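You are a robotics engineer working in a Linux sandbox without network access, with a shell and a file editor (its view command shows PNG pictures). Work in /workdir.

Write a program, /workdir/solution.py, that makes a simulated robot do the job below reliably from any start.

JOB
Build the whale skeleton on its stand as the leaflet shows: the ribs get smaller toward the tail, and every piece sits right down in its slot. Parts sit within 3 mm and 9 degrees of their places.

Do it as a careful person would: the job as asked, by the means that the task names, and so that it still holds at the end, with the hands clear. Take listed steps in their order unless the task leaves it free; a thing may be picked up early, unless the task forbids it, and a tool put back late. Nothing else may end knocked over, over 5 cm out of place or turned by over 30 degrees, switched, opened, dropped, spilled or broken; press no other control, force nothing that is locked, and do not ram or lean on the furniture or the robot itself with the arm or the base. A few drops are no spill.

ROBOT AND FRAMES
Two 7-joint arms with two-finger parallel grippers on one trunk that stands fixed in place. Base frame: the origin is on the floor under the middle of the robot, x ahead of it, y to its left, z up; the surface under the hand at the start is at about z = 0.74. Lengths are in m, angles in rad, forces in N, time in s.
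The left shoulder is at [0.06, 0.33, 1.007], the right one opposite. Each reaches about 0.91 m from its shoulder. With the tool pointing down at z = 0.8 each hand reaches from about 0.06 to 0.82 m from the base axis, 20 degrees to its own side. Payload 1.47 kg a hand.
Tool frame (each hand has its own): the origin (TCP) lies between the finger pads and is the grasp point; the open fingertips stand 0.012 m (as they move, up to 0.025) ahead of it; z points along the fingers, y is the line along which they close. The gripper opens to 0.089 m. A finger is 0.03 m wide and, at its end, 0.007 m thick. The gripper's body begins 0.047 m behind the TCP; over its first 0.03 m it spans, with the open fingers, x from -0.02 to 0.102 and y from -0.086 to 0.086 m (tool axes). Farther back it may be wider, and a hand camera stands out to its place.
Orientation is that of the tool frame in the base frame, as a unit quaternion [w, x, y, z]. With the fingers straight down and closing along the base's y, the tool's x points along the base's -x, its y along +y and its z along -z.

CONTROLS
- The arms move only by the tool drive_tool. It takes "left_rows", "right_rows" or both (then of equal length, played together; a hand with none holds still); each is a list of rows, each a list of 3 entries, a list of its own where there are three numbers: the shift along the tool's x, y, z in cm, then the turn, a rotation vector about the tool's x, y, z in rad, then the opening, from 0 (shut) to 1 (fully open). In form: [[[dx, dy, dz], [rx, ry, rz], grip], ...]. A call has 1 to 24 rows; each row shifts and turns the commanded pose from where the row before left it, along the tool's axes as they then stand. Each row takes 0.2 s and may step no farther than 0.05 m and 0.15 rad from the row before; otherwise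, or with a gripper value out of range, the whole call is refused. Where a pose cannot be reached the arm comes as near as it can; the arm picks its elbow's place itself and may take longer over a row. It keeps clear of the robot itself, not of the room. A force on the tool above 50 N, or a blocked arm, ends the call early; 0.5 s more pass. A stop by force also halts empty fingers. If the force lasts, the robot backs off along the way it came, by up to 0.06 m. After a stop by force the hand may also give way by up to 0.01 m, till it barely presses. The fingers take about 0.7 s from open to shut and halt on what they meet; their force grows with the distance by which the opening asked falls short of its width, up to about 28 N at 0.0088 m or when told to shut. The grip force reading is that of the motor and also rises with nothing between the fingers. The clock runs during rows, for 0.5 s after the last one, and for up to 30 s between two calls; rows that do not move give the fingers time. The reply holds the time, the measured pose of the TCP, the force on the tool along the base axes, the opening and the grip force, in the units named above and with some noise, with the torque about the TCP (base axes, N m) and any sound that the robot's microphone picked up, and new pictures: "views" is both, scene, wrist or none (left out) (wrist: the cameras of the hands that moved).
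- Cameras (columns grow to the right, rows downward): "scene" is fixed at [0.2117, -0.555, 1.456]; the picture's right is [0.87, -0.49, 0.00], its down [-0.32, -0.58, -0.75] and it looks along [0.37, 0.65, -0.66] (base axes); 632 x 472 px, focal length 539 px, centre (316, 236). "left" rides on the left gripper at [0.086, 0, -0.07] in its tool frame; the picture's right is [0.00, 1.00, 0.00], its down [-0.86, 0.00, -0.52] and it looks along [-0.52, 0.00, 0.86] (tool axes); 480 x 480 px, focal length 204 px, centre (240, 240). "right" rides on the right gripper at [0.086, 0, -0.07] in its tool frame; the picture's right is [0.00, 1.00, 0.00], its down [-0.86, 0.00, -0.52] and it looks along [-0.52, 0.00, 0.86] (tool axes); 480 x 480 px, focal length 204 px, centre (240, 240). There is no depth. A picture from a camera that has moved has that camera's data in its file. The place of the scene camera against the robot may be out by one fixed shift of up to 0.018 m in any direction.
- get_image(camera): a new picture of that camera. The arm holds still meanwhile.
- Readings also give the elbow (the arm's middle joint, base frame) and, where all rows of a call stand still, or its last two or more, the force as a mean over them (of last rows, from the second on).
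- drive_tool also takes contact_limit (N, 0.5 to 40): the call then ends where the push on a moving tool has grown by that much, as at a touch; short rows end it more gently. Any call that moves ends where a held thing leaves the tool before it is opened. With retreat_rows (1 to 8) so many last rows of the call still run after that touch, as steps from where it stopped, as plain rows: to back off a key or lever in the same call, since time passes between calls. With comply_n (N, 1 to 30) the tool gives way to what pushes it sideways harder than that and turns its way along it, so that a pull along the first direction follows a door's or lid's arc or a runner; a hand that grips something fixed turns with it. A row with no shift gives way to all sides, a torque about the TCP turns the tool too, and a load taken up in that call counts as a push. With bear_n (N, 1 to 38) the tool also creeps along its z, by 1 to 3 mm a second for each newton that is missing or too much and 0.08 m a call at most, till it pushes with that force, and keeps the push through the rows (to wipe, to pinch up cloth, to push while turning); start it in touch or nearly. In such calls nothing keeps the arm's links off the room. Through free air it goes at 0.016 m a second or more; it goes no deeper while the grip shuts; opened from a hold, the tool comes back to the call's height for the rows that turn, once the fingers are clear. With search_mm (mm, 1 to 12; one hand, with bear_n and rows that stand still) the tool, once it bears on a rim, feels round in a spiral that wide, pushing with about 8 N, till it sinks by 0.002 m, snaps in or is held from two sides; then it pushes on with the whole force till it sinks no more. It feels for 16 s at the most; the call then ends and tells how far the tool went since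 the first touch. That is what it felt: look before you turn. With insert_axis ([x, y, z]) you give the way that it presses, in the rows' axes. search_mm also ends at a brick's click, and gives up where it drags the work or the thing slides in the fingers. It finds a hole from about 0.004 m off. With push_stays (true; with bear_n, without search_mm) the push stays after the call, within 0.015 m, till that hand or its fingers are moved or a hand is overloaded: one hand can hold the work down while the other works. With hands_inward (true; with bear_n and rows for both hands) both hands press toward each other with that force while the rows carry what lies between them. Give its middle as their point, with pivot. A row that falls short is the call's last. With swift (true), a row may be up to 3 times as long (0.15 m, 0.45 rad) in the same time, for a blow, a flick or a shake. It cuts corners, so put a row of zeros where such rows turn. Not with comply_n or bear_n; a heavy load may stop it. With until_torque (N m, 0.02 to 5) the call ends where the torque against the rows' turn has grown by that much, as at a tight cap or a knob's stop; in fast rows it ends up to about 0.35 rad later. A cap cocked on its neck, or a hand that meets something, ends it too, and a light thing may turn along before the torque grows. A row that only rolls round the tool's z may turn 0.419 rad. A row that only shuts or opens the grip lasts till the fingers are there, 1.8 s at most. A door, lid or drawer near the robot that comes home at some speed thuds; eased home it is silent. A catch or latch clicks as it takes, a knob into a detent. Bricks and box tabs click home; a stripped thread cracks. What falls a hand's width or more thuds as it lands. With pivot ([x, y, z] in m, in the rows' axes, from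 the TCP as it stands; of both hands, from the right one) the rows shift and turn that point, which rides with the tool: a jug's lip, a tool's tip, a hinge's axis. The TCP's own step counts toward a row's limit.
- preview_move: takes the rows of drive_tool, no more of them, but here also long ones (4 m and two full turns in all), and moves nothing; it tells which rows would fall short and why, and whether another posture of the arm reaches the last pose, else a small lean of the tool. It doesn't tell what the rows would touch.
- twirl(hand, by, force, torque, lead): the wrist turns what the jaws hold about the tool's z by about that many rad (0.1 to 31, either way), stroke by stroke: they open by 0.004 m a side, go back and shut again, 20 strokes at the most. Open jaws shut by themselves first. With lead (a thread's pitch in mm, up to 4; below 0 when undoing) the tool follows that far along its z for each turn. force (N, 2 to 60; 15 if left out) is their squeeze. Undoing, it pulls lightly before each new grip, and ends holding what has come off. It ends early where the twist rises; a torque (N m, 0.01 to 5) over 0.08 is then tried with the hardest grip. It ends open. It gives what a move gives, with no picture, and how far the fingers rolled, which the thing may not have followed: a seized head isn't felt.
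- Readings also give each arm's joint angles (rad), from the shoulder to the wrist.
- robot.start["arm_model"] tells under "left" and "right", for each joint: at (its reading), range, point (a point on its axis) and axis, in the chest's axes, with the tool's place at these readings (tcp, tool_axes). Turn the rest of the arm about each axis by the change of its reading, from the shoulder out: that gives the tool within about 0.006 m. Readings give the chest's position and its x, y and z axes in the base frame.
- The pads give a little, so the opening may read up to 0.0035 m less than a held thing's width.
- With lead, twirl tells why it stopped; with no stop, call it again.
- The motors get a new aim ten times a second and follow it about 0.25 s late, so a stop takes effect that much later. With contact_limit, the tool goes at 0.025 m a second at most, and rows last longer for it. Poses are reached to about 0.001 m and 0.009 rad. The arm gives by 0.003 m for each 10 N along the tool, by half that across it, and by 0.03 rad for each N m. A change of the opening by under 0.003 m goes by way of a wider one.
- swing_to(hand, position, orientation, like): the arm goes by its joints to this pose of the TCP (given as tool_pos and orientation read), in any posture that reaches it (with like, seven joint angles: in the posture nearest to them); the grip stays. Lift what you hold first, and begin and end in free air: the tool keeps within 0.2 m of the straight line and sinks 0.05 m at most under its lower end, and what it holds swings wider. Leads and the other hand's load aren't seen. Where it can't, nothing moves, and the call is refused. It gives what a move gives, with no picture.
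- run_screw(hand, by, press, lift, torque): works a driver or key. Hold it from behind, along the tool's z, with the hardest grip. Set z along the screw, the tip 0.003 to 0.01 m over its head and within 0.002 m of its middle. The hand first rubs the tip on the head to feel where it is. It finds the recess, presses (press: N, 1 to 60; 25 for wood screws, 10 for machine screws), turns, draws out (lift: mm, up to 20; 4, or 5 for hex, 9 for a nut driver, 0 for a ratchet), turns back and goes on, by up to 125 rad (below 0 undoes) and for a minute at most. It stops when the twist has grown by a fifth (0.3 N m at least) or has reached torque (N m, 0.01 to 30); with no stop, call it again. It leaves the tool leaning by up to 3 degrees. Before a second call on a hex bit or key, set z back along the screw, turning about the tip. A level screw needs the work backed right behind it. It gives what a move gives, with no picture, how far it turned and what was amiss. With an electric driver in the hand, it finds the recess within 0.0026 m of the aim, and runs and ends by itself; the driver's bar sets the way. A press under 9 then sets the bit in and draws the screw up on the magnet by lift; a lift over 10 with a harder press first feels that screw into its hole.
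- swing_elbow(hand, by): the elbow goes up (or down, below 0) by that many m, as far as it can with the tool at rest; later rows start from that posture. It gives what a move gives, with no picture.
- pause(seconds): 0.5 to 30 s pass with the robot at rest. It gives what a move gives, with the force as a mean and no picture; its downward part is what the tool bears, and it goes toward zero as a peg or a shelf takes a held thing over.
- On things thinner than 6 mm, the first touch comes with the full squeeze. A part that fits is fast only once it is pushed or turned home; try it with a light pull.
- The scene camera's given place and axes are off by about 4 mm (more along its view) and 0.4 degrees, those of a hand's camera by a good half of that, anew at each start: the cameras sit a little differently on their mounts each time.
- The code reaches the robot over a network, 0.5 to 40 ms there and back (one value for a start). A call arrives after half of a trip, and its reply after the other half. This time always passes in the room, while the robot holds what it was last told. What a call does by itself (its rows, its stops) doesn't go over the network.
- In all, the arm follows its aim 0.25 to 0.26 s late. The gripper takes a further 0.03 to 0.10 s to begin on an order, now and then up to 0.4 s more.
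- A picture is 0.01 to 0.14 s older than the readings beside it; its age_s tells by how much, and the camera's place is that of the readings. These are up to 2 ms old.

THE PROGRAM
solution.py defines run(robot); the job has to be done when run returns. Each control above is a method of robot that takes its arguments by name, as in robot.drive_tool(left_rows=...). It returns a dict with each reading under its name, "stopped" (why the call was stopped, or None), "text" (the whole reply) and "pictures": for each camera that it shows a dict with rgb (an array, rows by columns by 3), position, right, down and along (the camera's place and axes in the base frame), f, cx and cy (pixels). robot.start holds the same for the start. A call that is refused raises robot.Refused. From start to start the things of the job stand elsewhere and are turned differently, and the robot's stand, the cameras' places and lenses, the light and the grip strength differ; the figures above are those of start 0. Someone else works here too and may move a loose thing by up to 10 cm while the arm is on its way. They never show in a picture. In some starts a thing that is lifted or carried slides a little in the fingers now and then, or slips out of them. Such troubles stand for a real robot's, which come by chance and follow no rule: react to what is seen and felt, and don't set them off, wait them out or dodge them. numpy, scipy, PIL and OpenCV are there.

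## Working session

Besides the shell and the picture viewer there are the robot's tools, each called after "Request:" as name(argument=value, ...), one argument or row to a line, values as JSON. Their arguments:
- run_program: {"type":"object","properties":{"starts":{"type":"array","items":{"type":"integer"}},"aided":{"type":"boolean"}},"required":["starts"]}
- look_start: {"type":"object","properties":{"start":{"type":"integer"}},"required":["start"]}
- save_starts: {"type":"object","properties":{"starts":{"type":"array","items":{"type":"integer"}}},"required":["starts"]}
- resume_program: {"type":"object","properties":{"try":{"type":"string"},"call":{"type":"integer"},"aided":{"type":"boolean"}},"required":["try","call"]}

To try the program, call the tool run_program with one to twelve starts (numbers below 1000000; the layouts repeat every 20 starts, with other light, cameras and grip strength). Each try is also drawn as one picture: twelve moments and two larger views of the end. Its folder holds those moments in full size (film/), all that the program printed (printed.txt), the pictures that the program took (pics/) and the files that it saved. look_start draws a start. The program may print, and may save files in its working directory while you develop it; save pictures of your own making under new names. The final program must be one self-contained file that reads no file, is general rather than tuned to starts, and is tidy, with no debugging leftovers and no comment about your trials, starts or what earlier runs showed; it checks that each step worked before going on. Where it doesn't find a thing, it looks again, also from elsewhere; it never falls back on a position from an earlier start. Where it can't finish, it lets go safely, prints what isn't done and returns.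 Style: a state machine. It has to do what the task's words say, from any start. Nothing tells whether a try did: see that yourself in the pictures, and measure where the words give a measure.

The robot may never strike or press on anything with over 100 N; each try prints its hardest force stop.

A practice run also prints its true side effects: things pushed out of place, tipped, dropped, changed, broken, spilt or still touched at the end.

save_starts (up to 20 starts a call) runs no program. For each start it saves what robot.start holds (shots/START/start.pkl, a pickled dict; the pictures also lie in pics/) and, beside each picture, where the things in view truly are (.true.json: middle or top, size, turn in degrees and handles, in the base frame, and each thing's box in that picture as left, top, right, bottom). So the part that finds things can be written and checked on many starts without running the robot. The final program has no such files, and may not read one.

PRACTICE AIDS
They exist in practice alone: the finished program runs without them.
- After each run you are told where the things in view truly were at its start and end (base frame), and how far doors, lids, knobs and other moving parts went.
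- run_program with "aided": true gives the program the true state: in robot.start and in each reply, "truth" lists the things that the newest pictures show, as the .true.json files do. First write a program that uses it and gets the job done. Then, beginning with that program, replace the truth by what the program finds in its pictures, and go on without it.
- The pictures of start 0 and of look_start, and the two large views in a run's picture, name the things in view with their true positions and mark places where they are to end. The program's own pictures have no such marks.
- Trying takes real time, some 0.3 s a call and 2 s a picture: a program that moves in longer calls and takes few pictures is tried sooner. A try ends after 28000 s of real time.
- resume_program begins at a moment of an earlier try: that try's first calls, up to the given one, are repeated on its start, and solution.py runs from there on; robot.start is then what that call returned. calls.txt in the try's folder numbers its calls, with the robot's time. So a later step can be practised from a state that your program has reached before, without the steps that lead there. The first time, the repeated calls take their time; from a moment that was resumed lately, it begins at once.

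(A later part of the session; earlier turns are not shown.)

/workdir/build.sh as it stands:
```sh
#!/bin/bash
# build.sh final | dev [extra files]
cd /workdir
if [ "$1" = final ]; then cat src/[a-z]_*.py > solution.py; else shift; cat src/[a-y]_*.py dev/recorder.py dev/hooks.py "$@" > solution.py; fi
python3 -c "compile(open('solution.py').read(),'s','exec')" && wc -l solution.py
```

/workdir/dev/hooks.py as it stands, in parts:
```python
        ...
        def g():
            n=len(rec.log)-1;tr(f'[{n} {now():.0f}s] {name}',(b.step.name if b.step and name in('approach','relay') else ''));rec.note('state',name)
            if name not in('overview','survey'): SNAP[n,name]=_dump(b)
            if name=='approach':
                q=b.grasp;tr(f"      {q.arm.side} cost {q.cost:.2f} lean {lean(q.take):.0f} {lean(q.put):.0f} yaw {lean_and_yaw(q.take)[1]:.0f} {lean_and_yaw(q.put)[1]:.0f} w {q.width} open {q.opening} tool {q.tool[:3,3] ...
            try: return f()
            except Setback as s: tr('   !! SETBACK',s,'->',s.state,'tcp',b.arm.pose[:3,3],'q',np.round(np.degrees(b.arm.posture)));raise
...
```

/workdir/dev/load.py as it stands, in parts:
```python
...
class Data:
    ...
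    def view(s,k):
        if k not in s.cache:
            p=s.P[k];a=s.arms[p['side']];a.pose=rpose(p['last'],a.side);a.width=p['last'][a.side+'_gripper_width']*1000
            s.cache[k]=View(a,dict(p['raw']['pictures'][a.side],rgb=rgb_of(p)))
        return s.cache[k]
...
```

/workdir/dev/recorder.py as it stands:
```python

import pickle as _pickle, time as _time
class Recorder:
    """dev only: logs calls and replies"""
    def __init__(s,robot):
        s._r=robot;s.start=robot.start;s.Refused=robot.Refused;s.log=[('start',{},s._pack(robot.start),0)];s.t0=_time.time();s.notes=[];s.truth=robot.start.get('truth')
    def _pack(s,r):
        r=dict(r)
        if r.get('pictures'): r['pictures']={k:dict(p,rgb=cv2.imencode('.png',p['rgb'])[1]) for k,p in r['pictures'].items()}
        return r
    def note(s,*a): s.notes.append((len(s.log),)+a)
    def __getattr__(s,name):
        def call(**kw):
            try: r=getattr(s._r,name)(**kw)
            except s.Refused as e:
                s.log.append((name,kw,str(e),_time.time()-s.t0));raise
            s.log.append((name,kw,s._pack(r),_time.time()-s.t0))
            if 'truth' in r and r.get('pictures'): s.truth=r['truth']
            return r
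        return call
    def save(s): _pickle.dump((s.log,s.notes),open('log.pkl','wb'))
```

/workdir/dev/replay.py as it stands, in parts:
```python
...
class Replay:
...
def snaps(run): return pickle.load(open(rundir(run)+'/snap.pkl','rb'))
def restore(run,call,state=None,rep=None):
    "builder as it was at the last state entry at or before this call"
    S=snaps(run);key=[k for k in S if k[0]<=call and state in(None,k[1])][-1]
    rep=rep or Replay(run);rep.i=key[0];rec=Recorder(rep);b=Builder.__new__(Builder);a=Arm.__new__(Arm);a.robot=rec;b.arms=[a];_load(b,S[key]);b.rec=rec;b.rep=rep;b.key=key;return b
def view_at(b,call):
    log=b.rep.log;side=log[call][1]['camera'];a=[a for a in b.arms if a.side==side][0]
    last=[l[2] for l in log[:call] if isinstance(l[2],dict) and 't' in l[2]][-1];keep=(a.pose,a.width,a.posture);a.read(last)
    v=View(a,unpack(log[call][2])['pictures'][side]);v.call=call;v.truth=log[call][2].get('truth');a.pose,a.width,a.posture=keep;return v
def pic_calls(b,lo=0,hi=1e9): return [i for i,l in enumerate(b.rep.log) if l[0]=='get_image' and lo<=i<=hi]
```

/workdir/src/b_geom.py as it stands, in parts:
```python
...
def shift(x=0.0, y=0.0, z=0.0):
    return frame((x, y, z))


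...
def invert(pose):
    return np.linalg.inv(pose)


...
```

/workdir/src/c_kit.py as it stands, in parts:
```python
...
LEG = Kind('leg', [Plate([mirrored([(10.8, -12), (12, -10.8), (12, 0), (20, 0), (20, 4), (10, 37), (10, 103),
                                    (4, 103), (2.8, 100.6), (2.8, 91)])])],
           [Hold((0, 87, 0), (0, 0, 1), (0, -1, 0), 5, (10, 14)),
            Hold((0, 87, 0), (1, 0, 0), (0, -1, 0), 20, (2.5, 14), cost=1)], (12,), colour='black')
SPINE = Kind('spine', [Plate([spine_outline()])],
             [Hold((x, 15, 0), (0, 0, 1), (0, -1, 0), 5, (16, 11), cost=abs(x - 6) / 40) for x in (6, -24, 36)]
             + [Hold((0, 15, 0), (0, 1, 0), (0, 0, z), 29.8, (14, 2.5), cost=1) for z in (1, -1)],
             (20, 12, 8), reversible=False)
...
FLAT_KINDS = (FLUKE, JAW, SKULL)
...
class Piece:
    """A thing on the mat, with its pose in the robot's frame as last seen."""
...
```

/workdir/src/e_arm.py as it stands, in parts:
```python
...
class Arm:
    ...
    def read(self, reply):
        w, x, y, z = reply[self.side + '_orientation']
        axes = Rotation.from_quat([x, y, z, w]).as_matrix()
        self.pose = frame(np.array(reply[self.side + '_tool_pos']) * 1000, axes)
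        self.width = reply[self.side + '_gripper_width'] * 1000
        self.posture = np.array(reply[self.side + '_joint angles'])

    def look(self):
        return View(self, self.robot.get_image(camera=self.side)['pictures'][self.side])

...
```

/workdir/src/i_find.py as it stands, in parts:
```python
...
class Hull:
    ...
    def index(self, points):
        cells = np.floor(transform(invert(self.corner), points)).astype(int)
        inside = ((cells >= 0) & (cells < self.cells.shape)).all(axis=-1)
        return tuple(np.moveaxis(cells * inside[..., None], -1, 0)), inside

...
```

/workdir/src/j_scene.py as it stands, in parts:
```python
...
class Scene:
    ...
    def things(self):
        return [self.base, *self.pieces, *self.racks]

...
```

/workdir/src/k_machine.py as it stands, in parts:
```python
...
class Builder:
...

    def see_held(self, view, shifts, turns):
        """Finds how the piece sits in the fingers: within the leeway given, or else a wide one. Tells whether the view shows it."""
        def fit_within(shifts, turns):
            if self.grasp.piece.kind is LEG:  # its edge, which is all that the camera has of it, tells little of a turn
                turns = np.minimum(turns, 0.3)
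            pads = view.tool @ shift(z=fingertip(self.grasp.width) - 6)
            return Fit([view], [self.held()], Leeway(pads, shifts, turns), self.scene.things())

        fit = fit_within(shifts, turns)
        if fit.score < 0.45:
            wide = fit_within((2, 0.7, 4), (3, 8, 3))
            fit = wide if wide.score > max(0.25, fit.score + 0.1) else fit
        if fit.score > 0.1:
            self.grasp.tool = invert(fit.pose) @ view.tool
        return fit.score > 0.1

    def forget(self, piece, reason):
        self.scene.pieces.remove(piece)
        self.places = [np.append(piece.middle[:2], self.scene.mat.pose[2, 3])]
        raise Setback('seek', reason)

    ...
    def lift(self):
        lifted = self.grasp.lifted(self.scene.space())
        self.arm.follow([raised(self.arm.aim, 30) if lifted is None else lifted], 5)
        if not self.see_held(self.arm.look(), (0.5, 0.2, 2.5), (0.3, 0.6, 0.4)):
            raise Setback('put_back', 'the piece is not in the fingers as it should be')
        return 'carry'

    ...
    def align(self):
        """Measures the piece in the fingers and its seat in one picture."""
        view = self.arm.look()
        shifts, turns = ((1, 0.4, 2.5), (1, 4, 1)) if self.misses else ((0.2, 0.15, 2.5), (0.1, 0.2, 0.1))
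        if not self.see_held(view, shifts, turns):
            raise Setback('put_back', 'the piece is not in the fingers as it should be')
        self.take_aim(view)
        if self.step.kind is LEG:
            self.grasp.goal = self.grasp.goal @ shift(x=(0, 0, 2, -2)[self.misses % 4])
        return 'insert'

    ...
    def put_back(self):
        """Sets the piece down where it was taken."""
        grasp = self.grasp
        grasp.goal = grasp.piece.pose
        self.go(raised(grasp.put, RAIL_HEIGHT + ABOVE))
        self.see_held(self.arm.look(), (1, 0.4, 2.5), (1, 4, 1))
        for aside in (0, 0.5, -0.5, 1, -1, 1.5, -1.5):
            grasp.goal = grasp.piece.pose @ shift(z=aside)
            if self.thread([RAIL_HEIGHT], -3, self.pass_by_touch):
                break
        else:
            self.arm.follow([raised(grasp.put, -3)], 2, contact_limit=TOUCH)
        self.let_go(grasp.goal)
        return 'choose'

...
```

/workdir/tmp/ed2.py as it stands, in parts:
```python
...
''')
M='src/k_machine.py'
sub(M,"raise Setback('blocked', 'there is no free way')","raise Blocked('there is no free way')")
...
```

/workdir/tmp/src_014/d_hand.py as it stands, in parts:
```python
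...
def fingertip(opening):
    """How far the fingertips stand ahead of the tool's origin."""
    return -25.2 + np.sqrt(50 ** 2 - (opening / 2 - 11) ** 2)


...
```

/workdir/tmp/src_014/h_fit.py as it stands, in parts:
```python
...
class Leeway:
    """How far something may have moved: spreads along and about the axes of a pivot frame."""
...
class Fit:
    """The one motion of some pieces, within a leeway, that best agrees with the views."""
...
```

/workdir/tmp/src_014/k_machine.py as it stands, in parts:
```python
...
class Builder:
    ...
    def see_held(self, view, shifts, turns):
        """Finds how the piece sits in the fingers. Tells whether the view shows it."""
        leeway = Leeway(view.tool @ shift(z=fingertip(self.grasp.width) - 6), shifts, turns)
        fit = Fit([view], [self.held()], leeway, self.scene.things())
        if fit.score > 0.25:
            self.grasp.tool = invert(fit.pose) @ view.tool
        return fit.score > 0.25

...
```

View /workdir/tmp/a.png

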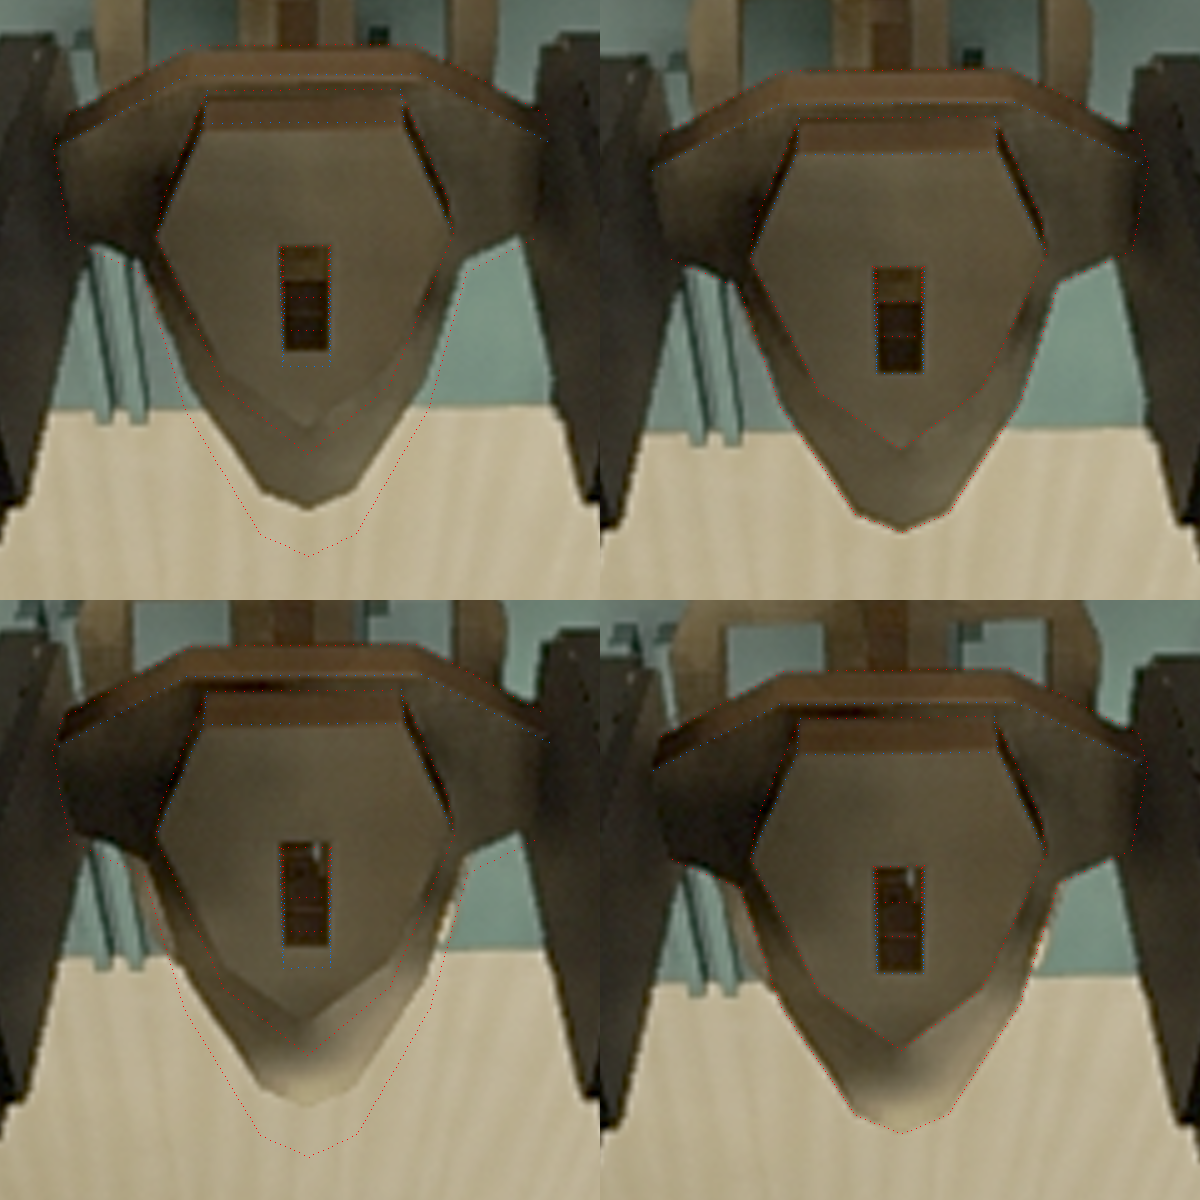

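```bash
cd /workdir && cat > tmp/t4.py <<'E'
exec(open('/workdir/dev/replay.py').read())
import time
D=[]
for run in sys.argv[1:]:
    rep=Replay(run);S=snaps(run)
    for key in [k for k in S if k[1] in('align',)]:
        b=restore(run,key[0],key[1],rep);g=b.grasp;v=view_at(b,pic_calls(b,key[0]+1)[0]);k=g.piece.kind
        held=Piece(k,v.tool@invert(g.tool));pads=v.tool@shift(z=fingertip(g.width)-6);t=time.time()
        f=[Fit([v],[held],Leeway(pads,sh,np.minimum(tu,.3 if k is LEG else 99)),b.scene.things()) for sh,tu in (((0.2,0.15,2.5),(0.1,0.2,0.1)),((2,.7,4),(3,8,3)))]
        D.append(f[1].score-f[0].score)
        if D[-1]>0.03: print(run,key[0],k.name,*[f'{x.score:.2f} n{x.count} {x.deviation[:3]} {np.degrees(x.deviation[3:])} |' for x in f],round(time.time()-t,1))
print(np.percentile(D,[5,50,90,99]))
E
python3 tmp/t4.py 025_start2{0,1,2,3,4} > tmp/o1.txt & python3 tmp/t4.py 025_start2{5,6,7,8,9} > tmp/o2.txt; wait; cat tmp/o1.txt tmp/o2.txt
```

```text
025_start20 94 leg 0.63 n82 [-0.02  0.01 -0.23] [ 0.01 -0.03 -0.  ] | 0.66 n89 [-0.76  0.24  0.25] [ 0.19 -0.01 -0.01] | 0.1
025_start20 114 leg 0.62 n96 [0.01 0.05 0.01] [ 0.02  0.02 -0.  ] | 0.69 n89 [-1.39  0.19  4.7 ] [ 0.18 -0.07 -0.  ] | 0.1
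025_start20 353 small rib 0.64 n151 [-0.08  0.06 -0.14] [-0.01 -0.04  0.  ] | 0.67 n152 [0.3  0.25 0.68] [ 0.29 -1.06  0.1 ] | 0.2
025_start20 403 wide tail bone 0.56 n102 [-0.08 -0.01  0.62] [ 0.01 -0.1  -0.01] | 0.71 n96 [1.36 0.22 0.59] [ 0.51 -6.88  0.08] | 0.1
025_start20 424 wide tail bone 0.62 n115 [-0.04  0.   -0.12] [0.   0.01 0.  ] | 0.66 n98 [1.62 0.19 0.42] [ 0.56 -6.95  0.29] | 0.1
025_start20 451 wide tail bone 0.50 n106 [-0.03  0.05 -0.26] [0.   0.02 0.  ] | 0.63 n101 [1.3  0.17 0.45] [ 0.32 -6.87  0.24] | 0.1
025_start20 479 narrow tail bone 0.41 n51 [ 0.01 -0.01 -0.05] [0.01 0.02 0.  ] | 0.49 n44 [0.74 0.14 3.3 ] [ 0.63 -5.87  0.73] | 0.1
025_start20 504 narrow tail bone 0.52 n70 [-0.04  0.09 -0.09] [-0.01 -0.05  0.01] | 0.56 n70 [-0.65  0.09  0.77] [-0.31 -0.13  0.05] | 0.1
025_start21 95 leg 0.49 n85 [ 0.01 -0.07 -0.08] [-0.    0.01 -0.  ] | 0.52 n88 [ 0.21 -0.32  1.58] [-0.09  0.02 -0.  ] | 0.1
025_start21 304 small rib 0.67 n139 [-0.06  0.04 -0.08] [-0.01 -0.03  0.01] | 0.71 n145 [-0.48 -0.38  0.61] [-0.83 -0.01 -0.01] | 0.1
025_start21 355 wide tail bone 0.69 n95 [-0.01 -0.    0.01] [0.   0.02 0.  ] | 0.76 n96 [-0.16 -0.2   0.42] [-0.74 -0.23 -0.49] | 0.1
025_start21 403 wide tail bone 0.49 n93 [-0.04 -0.   -0.34] [ 0.   -0.01  0.  ] | 0.62 n93 [ 0.76 -0.21  0.92] [-0.06 -6.83  0.19] | 0.1
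025_start21 500 jaw 0.69 n475 [ 0.04 -0.03  2.61] [0.   0.18 0.01] | 0.91 n460 [0.5  0.07 0.8 ] [0.28 2.73 0.18] | 0.3
025_start21 553 skull 0.61 n349 [-0.02  0.02  0.13] [0.02 0.08 0.01] | 0.65 n346 [ 0.12 -0.25  0.08] [ 2.21  0.08 -0.37] | 0.2
025_start21 561 skull 0.45 n339 [-0.13 -0.02  0.49] [-0.01  0.14 -0.01] | 0.66 n322 [ 0.37 -0.21  0.43] [0.66 3.54 0.1 ] | 0.2
025_start21 593 skull 0.41 n327 [ 0.01 -0.04 -1.27] [ 0.    0.04 -0.01] | 0.61 n302 [0.29 0.01 0.57] [-0.76  5.85  0.21] | 0.2
025_start22 92 leg 0.57 n90 [-0.    0.05 -0.73] [0.01 0.01 0.  ] | 0.60 n89 [0.97 0.12 0.77] [0.09 0.05 0.  ] | 0.1
025_start22 270 small rib 0.62 n151 [-0.11  0.01 -0.05] [-0.  -0.1 -0. ] | 0.66 n148 [-0.41  0.06  0.72] [ 0.04 -0.51 -0.07] | 0.1
025_start22 341 wide tail bone 0.61 n103 [-0.01 -0.03 -0.01] [-0.01  0.03 -0.  ] | 0.70 n98 [1.15 0.07 1.08] [ 0.72 -6.73  0.62] | 0.1
025_start22 363 wide tail bone 0.63 n115 [-0.03 -0.01 -0.4 ] [ 0.01  0.02 -0.  ] | 0.70 n111 [0.57 0.   1.64] [ 0.48 -6.11  0.13] | 0.1
025_start22 391 wide tail bone 0.55 n102 [-0.1  -0.04  0.09] [ 0.01 -0.07 -0.01] | 0.65 n93 [ 0.65 -0.18  1.22] [-0.76 -6.58 -0.68] | 0.1
025_start22 442 narrow tail bone 0.55 n65 [-0.02  0.   -0.23] [ 0.   -0.02 -0.  ] | 0.59 n60 [-0.67  0.04  0.62] [ 0.01  0.29 -0.27] | 0.1
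025_start22 515 skull 0.57 n341 [-0.15 -0.03  0.15] [-0.03  0.17  0.01] | 0.61 n339 [-0.6   0.11  0.54] [-1.23  0.14  0.21] | 0.2
025_start23 196 large rib 0.71 n191 [-0.08  0.03 -0.24] [ 0.   -0.03  0.  ] | 0.74 n198 [-0.97  0.23  0.8 ] [0.35 0.42 0.07] | 0.1
025_start23 219 large rib 0.68 n217 [-0.09  0.01 -0.06] [ 0.01 -0.04 -0.  ] | 0.72 n204 [-0.92  0.28  0.94] [0.47 0.4  0.04] | 0.2
025_start23 283 small rib 0.53 n150 [-0.06  0.07 -0.77] [-0.01 -0.04  0.  ] | 0.60 n145 [0.73 0.3  1.  ] [ 0.17 -2.49  0.06] | 0.1
025_start23 304 small rib 0.54 n144 [-0.1   0.06 -0.54] [-0.01 -0.1   0.01] | 0.58 n137 [0.4  0.35 1.6 ] [ 0.44 -2.54  0.18] | 0.1
025_start23 352 wide tail bone 0.48 n111 [-0.03  0.03 -0.74] [ 0.01 -0.01  0.  ] | 0.52 n97 [-0.55 -0.14  0.78] [-0.38 -1.98 -0.48] | 0.1
025_start23 376 wide tail bone 0.65 n101 [-0.03 -0.06 -0.03] [ 0.01  0.01 -0.  ] | 0.75 n95 [ 1.47 -0.22  0.5 ] [-0.01 -6.86 -0.12] | 0.1
025_start23 401 wide tail bone 0.67 n99 [-0.02 -0.05  0.07] [ 0.01 -0.   -0.  ] | 0.76 n93 [ 1.48 -0.17  0.75] [ 0.08 -6.79 -0.04] | 0.1
025_start23 430 narrow tail bone 0.40 n44 [ 0.    0.02 -0.02] [-0.  0.  0.] | 0.47 n41 [0.61 0.16 3.16] [ 0.24 -5.34  0.19] | 0.1
025_start23 454 narrow tail bone 0.33 n60 [-0.05  0.01 -0.56] [ 0.   -0.05 -0.  ] | 0.40 n53 [-0.5   0.07  0.65] [-0.19 -1.46 -1.05] | 0.1
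025_start24 70 leg 0.60 n112 [ 0.02 -0.02  2.  ] [-0.01  0.02 -0.  ] | 0.63 n110 [-0.28 -0.04  5.98] [-0.05 -0.07  0.  ] | 0.1
025_start24 101 leg 0.66 n94 [0.04 0.02 4.9 ] [-0.01  0.01  0.  ] | 0.69 n88 [0.35 0.08 6.54] [ 0.02 -0.05  0.01] | 0.1
025_start24 295 small rib 0.58 n155 [-0.01  0.   -0.17] [-0.    0.   -0.01] | 0.64 n160 [ 0.14 -0.13 -0.02] [-0.28 -0.42 -0.34] | 0.1
025_start24 347 wide tail bone 0.55 n113 [0.03 0.02 2.75] [0.   0.05 0.  ] | 0.66 n102 [2.21 0.05 2.32] [ 0.38 -7.45  0.22] | 0.1
025_start24 372 wide tail bone 0.64 n102 [0.   0.01 0.04] [-0.01  0.02  0.  ] | 0.77 n96 [1.7  0.06 0.26] [ 0.3  -6.9   0.25] | 0.1
025_start24 400 wide tail bone 0.63 n96 [ 0.02  0.03 -0.01] [-0.02  0.04  0.01] | 0.80 n94 [1.   0.03 1.11] [ 0.51 -6.59  0.22] | 0.1
025_start24 427 narrow tail bone 0.44 n85 [0.07 0.07 3.28] [-0.01  0.05  0.01] | 0.51 n78 [ 1.63 -0.05  3.5 ] [-0.31 -7.99  0.14] | 0.1
[-0.01  0.01  0.09  0.21]
025_start25 73 leg 0.47 n109 [0.01 0.11 0.06] [-0.02  0.01  0.01] | 0.53 n86 [0.01 0.22 0.05] [-0.01  0.02  0.01] | 0.1
025_start25 99 leg 0.55 n107 [0.02 0.1  1.47] [-0.03  0.02  0.01] | 0.60 n85 [1.28 0.2  0.6 ] [-0.03  0.06  0.02] | 0.1
025_start25 343 wide tail bone 0.54 n97 [-0.02  0.06 -0.2 ] [-0.    0.03  0.  ] | 0.62 n95 [1.31 0.17 0.69] [ 0.11 -6.99  0.15] | 0.1
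025_start25 367 wide tail bone 0.61 n106 [-0.03 -0.02 -0.21] [-0.   -0.01  0.  ] | 0.66 n102 [ 1.48 -0.21  0.81] [-0.43 -6.71  0.08] | 0.1
025_start25 393 wide tail bone 0.56 n93 [-0.02 -0.01 -0.29] [-0.    0.01  0.  ] | 0.66 n97 [ 0.8  -0.17  1.23] [-0.32 -6.43  0.05] | 0.1
025_start25 418 narrow tail bone 0.41 n73 [-0.04 -0.05 -0.18] [ 0.01 -0.03 -0.01] | 0.46 n74 [-0.44 -0.04  0.61] [-0.05 -1.1  -1.15] | 0.1
025_start25 443 narrow tail bone 0.59 n61 [-0.    0.03 -0.27] [-0.01  0.    0.  ] | 0.63 n58 [-0.67 -0.22  0.6 ] [-1.24  0.28  0.03] | 0.1
025_start26 442 wide tail bone 0.52 n122 [0.03 0.01 4.  ] [0.01 0.05 0.  ] | 0.63 n116 [ 2.15 -0.22  3.51] [-0.65 -7.47 -0.52] | 0.1
025_start27 98 leg 0.31 n66 [ 0.01  0.02 -0.04] [-0.01  0.01  0.  ] | 0.36 n90 [ 0.1  -0.14 -0.11] [-0.09 -0.01 -0.  ] | 0.1
025_start27 304 small rib 0.73 n154 [-0.08  0.    0.21] [-0.   -0.04  0.01] | 0.76 n150 [-0.29 -0.2   0.95] [-0.39 -0.48 -0.04] | 0.1
025_start27 372 wide tail bone 0.71 n101 [-0.   -0.05 -0.1 ] [ 0.01  0.01 -0.  ] | 0.79 n95 [ 1.69 -0.28  0.36] [ 0.27 -7.13  0.24] | 0.1
025_start27 398 wide tail bone 0.57 n127 [-0.06  0.02 -0.06] [-0.   -0.02  0.  ] | 0.65 n118 [ 1.58 -0.17 -0.21] [-0.39 -7.11 -0.22] | 0.1
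025_start27 449 narrow tail bone 0.52 n56 [-0.02 -0.06 -0.21] [ 0.01 -0.02 -0.  ] | 0.58 n52 [ 0.49 -0.1  -0.34] [-0.12 -1.49 -0.95] | 0.1
025_start27 497 jaw 0.79 n480 [-0.05  0.01  0.05] [-0.03  0.07  0.02] | 0.83 n455 [-0.23 -0.1   0.26] [-1.57 -0.01  0.13] | 0.2
025_start27 529 skull 0.54 n342 [-0.02  0.01  0.16] [ 0.03  0.02 -0.02] | 0.59 n340 [-0.31 -0.28  0.41] [ 1.93 -0.07 -0.45] | 0.2
025_start28 334 wide tail bone 0.55 n99 [-0.04 -0.01 -0.27] [ 0.    0.01 -0.  ] | 0.66 n89 [ 1.2  -0.15  0.67] [ 0.   -6.8   0.03] | 0.1
025_start28 357 wide tail bone 0.56 n108 [-0.02 -0.06 -0.19] [-0.01  0.03 -0.  ] | 0.66 n104 [ 1.53 -0.26  0.39] [-0.64 -6.91 -0.19] | 0.1
025_start28 382 wide tail bone 0.58 n104 [-0.04 -0.04 -0.09] [-0.  0.  0.] | 0.68 n96 [-0.47 -0.33  0.81] [-0.92 -0.61 -0.43] | 0.1
025_start28 406 narrow tail bone 0.59 n61 [-0.01  0.05 -0.25] [-0.01  0.    0.  ] | 0.66 n57 [-0.72 -0.24  0.6 ] [-1.25  0.42 -0.2 ] | 0.1
025_start28 431 narrow tail bone 0.56 n89 [-0.06 -0.04  0.27] [ 0.   -0.05 -0.  ] | 0.62 n77 [-0.31 -0.26  0.73] [-0.74 -0.74 -0.54] | 0.1
025_start29 351 wide tail bone 0.63 n104 [-0.02 -0.08  0.09] [ 0.    0.02 -0.01] | 0.73 n97 [ 1.43 -0.19  0.33] [-0.19 -6.78  0.03] | 0.1
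025_start29 373 wide tail bone 0.68 n108 [-0.01 -0.01 -0.07] [-0.01  0.01  0.  ] | 0.78 n98 [ 1.62 -0.15  0.26] [-0.85 -6.73 -0.43] | 0.1
025_start29 401 wide tail bone 0.52 n92 [-0.07 -0.03  0.1 ] [ 0.   -0.04 -0.  ] | 0.58 n103 [-1.03  0.01  1.21] [0.12 0.49 0.04] | 0.1
025_start29 430 narrow tail bone 0.49 n82 [-0.04 -0.01  0.12] [-0.   -0.03  0.  ] | 0.55 n76 [-0.19 -0.32  0.57] [-1.42 -0.91 -0.97] | 0.1
025_start29 525 skull 0.48 n346 [-0.03  0.04  0.09] [ 0.02  0.1  -0.  ] | 0.54 n347 [-0.31 -0.36  0.48] [ 2.62 -0.09 -0.53] | 0.2
[-0.    0.01  0.08  0.11]
```

```bash
cd /workdir && python3 - <<'E'
p='src/k_machine.py';s=open(p).read()
def rep(a,b,n=1):
    global s
    assert s.count(a)==n,(a,s.count(a));s=s.replace(a,b)
old=s[s.index('    def see_held('):s.index('    def forget(')]
rep(old,'''    def see_held(self, view, slack):
        """Finds how the piece sits in the fingers, and tells whether the view shows it.

        It may slide between the pads and, unless it hangs from them, swivel; slack widens the small rest of its leeway.
        """
        def fit_within(shifts, turns):
            pads = view.tool @ shift(z=fingertip(self.grasp.width) - 6)
            return Fit([view], [self.held()], Leeway(pads, shifts, turns), self.scene.things())

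        swivel = 3 if self.grasp.piece.kind in (SPINE, *FLAT_KINDS) else 0.15 * slack
        fit = fit_within((0.2 * slack, 0.15, 2.5), (0.1 * slack, swivel, 0.1 * slack))
        if fit.score < 0.3:
            wide = fit_within((2, 0.7, 4), (3, 8, 3))
            fit = wide if wide.score > max(0.35, fit.score + 0.2) else fit
        if fit.score > 0.1:
            self.grasp.tool = invert(fit.pose) @ view.tool
        return fit.score > 0.1

''')
rep("self.see_held(self.arm.look(), (0.5, 0.2, 2.5), (0.3, 0.6, 0.4))","self.see_held(self.arm.look(), 3)")
rep('''        shifts, turns = ((1, 0.4, 2.5), (1, 4, 1)) if self.misses else ((0.2, 0.15, 2.5), (0.1, 0.2, 0.1))
        if not self.see_held(view, shifts, turns):
''','''        if not self.see_held(view, 3 if self.misses else 1):
''')
rep("self.see_held(self.arm.look(), (1, 0.4, 2.5), (1, 4, 1))","self.see_held(self.arm.look(), 3)")
open(p,'w').write(s)
E
cat > tmp/t4.py <<'E'
exec(open('/workdir/dev/replay.py').read())
D=collections.defaultdict(list)
for run in sys.argv[1:]:
    rep=Replay(run);S=snaps(run)
    for key in [k for k in S if k[1] in('align','lift')]:
        b=restore(run,key[0],key[1],rep);g=b.grasp;k=g.piece.kind
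        if k not in (SPINE,*FLAT_KINDS): continue
        v=view_at(b,pic_calls(b,key[0]+1)[0]);sl=3 if key[1]=='lift' else 1
        held=Piece(k,v.tool@invert(g.tool));pads=v.tool@shift(z=fingertip(g.width)-6)
        f=[Fit([v],[held],Leeway(pads,(.2*sl,.15,2.5),(.1*sl,sw,.1*sl)),b.scene.things()) for sw in (.2*sl,3)]
        print(k.name,key[1],run,key[0],*[f'{x.score:.2f} {x.deviation[:3]} {np.degrees(x.deviation[4]):.2f} |' for x in f],'origin diff',(f[1].pose-f[0].pose)[:3,3])
E
python3 tmp/t4.py 025_start2{0,1,2,3,4} > tmp/o1.txt & python3 tmp/t4.py 025_start2{5,6,7,8,9} > tmp/o2.txt; wait; cat tmp/o1.txt tmp/o2.txt | sort | awk '{print}' | cut -c1-150 | grep align
```

```text
fluke align 025_start20 530 0.87 [-0.07  0.04  0.16] 0.01 | 0.87 [-0.07  0.04  0.17] 0.04 | origin diff [-0.  0.  0.]
fluke align 025_start21 480 0.93 [-0.04  0.01  0.08] -0.01 | 0.93 [-0.04  0.01  0.08] -0.02 | origin diff [ 0. -0. -0.]
fluke align 025_start22 468 0.88 [-0.09 -0.03  0.21] 0.02 | 0.89 [-0.08 -0.03  0.24] 0.13 | origin diff [-0.01  0.02  0.02]
fluke align 025_start23 480 0.91 [-0.05 -0.01  0.13] 0.00 | 0.91 [-0.05 -0.01  0.14] 0.00 | origin diff [-0. -0. -0.]
fluke align 025_start24 476 0.93 [-0.01  0.03  0.03] -0.04 | 0.93 [-0.02  0.02  0.01] -0.15 | origin diff [ 0.01 -0.02 -0.03]
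fluke align 025_start25 468 0.85 [-0.12 -0.02  0.26] 0.02 | 0.85 [-0.11 -0.01  0.3 ] 0.11 | origin diff [-0.    0.02  0.01]
fluke align 025_start26 524 0.87 [-0.08 -0.05  0.19] 0.02 | 0.87 [-0.07 -0.04  0.21] 0.11 | origin diff [-0.01  0.02  0.02]
fluke align 025_start27 473 0.88 [-0.05  0.02  0.1 ] 0.04 | 0.88 [-0.03  0.02  0.13] 0.16 | origin diff [-0.01  0.02  0.03]
fluke align 025_start28 455 0.89 [-0.1  -0.04  0.22] -0.00 | 0.89 [-0.1  -0.05  0.22] -0.01 | origin diff [ 0. -0. -0.]
fluke align 025_start29 482 0.91 [-0.04  0.    0.09] 0.01 | 0.91 [-0.04  0.01  0.1 ] 0.03 | origin diff [0.   0.01 0.  ]
jaw align 025_start20 557 0.67 [-0.03  0.06  0.26] -0.04 | 0.67 [-0.04  0.05  0.27] -0.06 | origin diff [ 0.    0.01 -0.  ]
jaw align 025_start21 500 0.69 [ 0.04 -0.03  2.61] 0.18 | 0.91 [ 0.07 -0.02  1.24] 2.50 | origin diff [0.   0.04 1.01]
jaw align 025_start22 488 0.83 [ 0.02 -0.01  0.32] 0.01 | 0.83 [ 0.02 -0.    0.31] 0.03 | origin diff [-0.   -0.    0.01]
jaw align 025_start23 505 0.91 [-0.06 -0.02  0.01] 0.00 | 0.91 [-0.07 -0.02  0.01] 0.05 | origin diff [ 0.   -0.01  0.  ]
jaw align 025_start24 502 0.82 [-0.   -0.01  0.01] 0.03 | 0.82 [ 0.01 -0.01 -0.01] 0.06 | origin diff [ 0.   -0.01  0.02]
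jaw align 025_start25 497 0.75 [-0.12 -0.01  0.36] 0.15 | 0.75 [-0.05 -0.    0.25] 0.30 | origin diff [-0.01 -0.06  0.09]
jaw align 025_start26 544 0.70 [-0.11  0.03  0.32] 0.14 | 0.69 [-0.03  0.03  0.22] 0.26 | origin diff [-0.01 -0.07  0.08]
jaw align 025_start27 497 0.79 [-0.05  0.01  0.05] 0.07 | 0.79 [-0.01  0.01 -0.01] 0.15 | origin diff [-0.   -0.03  0.05]
jaw align 025_start28 499 0.75 [-0.08  0.    0.2 ] 0.17 | 0.75 [-0.02  0.    0.  ] 0.41 | origin diff [-0.   -0.05  0.16]
jaw align 025_start29 501 0.82 [ 0.01 -0.    0.14] 0.06 | 0.82 [ 0.03 -0.    0.1 ] 0.11 | origin diff [-0.   -0.02  0.03]
skull align 025_start20 591 0.71 [-0.03  0.03  0.21] -0.03 | 0.71 [-0.04  0.03  0.22] -0.06 | origin diff [ 0.    0.01 -0.01]
skull align 025_start21 553 0.61 [-0.02  0.02  0.13] 0.08 | 0.61 [0.01 0.01 0.06] 0.19 | origin diff [ 0.   -0.03  0.04]
skull align 025_start21 561 0.45 [-0.13 -0.01  0.47] 0.14 | 0.64 [ 0.07 -0.15  0.72] 3.39 | origin diff [ 0.14 -0.09 -1.  ]
skull align 025_start21 570 0.64 [0.   0.   0.02] -0.02 | 0.63 [-0.01  0.    0.04] -0.05 | origin diff [ 0.    0.01 -0.01]
skull align 025_start21 584 0.61 [ 0.02 -0.    0.04] -0.01 | 0.61 [ 0.02 -0.    0.05] -0.02 | origin diff [ 0.  0. -0.]
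skull align 025_start21 593 0.40 [ 0.01 -0.04 -1.26] 0.04 | 0.61 [ 0.03 -0.05  0.8 ] 5.76 | origin diff [-0.05  0.24 -3.33]
skull align 025_start21 610 0.56 [-0.01  0.    0.04] 0.01 | 0.57 [-0.01  0.    0.03] 0.01 | origin diff [ 0. -0.  0.]
skull align 025_start21 631 0.62 [-0.06 -0.01  0.12] 0.13 | 0.63 [-0.01 -0.01  0.04] 0.25 | origin diff [-0.01 -0.04  0.05]
skull align 025_start22 515 0.57 [-0.15 -0.03  0.15] 0.17 | 0.58 [-0.08 -0.03 -0.09] 0.52 | origin diff [-0.   -0.06  0.16]
skull align 025_start23 529 0.69 [-0.04  0.03  0.21] 0.02 | 0.69 [-0.02  0.03  0.14] 0.49 | origin diff [-0.    0.02 -0.03]
skull align 025_start24 525 0.52 [-0.08  0.02  0.14] 0.01 | 0.52 [-0.08  0.02  0.13] 0.01 | origin diff [-0. -0.  0.]
skull align 025_start25 520 0.53 [-0.05  0.01  0.35] 0.09 | 0.53 [-0.01  0.01  0.19] 0.29 | origin diff [-0.   -0.03  0.1 ]
skull align 025_start26 567 0.56 [-0.11  0.01  0.11] 0.21 | 0.56 [-0.02  0.01 -0.  ] 0.45 | origin diff [ 0.   -0.08  0.05]
skull align 025_start27 529 0.54 [-0.02  0.01  0.16] 0.02 | 0.54 [-0.01  0.01  0.14] 0.05 | origin diff [-0.   -0.01  0.01]
skull align 025_start28 522 0.55 [-0.11 -0.05  0.07] 0.22 | 0.55 [-0.04 -0.05 -0.16] 0.62 | origin diff [-0.01 -0.05  0.13]
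skull align 025_start29 525 0.48 [-0.03  0.04  0.09] 0.10 | 0.48 [0.   0.04 0.05] 0.20 | origin diff [ 0.   -0.03  0.02]
spine align 025_start20 179 0.51 [ 0.03  0.04 -0.01] -0.03 | 0.51 [ 0.02  0.04 -0.01] -0.08 | origin diff [ 0.   -0.02 -0.  ]
spine align 025_start21 127 0.74 [-0.01 -0.01 -0.07] 0.01 | 0.74 [-0.02 -0.01 -0.08] 0.04 | origin diff [-0.  0.  0.]
spine align 025_start22 126 0.57 [ 0.03 -0.02  3.18] 0.10 | 0.58 [ 0.13 -0.02  3.32] 1.01 | origin diff [-0.    0.27 -0.25]
spine align 025_start23 123 0.17 [ 0.13 -0.05  3.91] -0.06 | 0.16 [ 0.05 -0.01  1.05] -2.05 | origin diff [0.04 0.45 2.91]
spine align 025_start23 142 0.63 [-0.01  0.08  0.2 ] 0.03 | 0.63 [-0.03  0.07  0.34] 0.12 | origin diff [ 0.01 -0.03 -0.14]
spine align 025_start24 125 0.34 [-0.1   0.02  0.17] -0.03 | 0.38 [ 0.21 -0.03  2.  ] 0.28 | origin diff [-0.05 -0.14 -1.86]
spine align 025_start25 127 0.66 [-0.02  0.06  0.07] 0.02 | 0.66 [-0.02  0.06  0.09] 0.06 | origin diff [ 0.   -0.01 -0.02]
spine align 025_start26 126 0.57 [ 0.01  0.01 -0.22] -0.08 | 0.57 [ 0.04  0.   -0.24] -0.18 | origin diff [-0.01  0.01  0.03]
spine align 025_start27 125 0.73 [0.   0.01 0.02] -0.02 | 0.73 [-0.    0.01  0.02] -0.03 | origin diff [-0. -0. -0.]
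spine align 025_start28 123 0.50 [ 0.    0.03 -0.01] -0.02 | 0.50 [-0.02  0.03 -0.06] -0.19 | origin diff [0.   0.05 0.03]
spine align 025_start29 130 0.62 [-0.01 -0.   -0.04] -0.01 | 0.62 [-0.01 -0.   -0.04] -0.01 | origin diff [ 0. -0.  0.]
```

```bash
cd /workdir && python3 - <<'E'
p='src/k_machine.py';s=open(p).read()
a='''        if fit.score > 0.1:
            self.grasp.tool'''
assert a in s
s=s.replace(a,'''        if fit.score > 0.25:
            self.grasp.tool''')
open(p,'w').write(s)
E
./build.sh dev
```

```text
1999 solution.py
```

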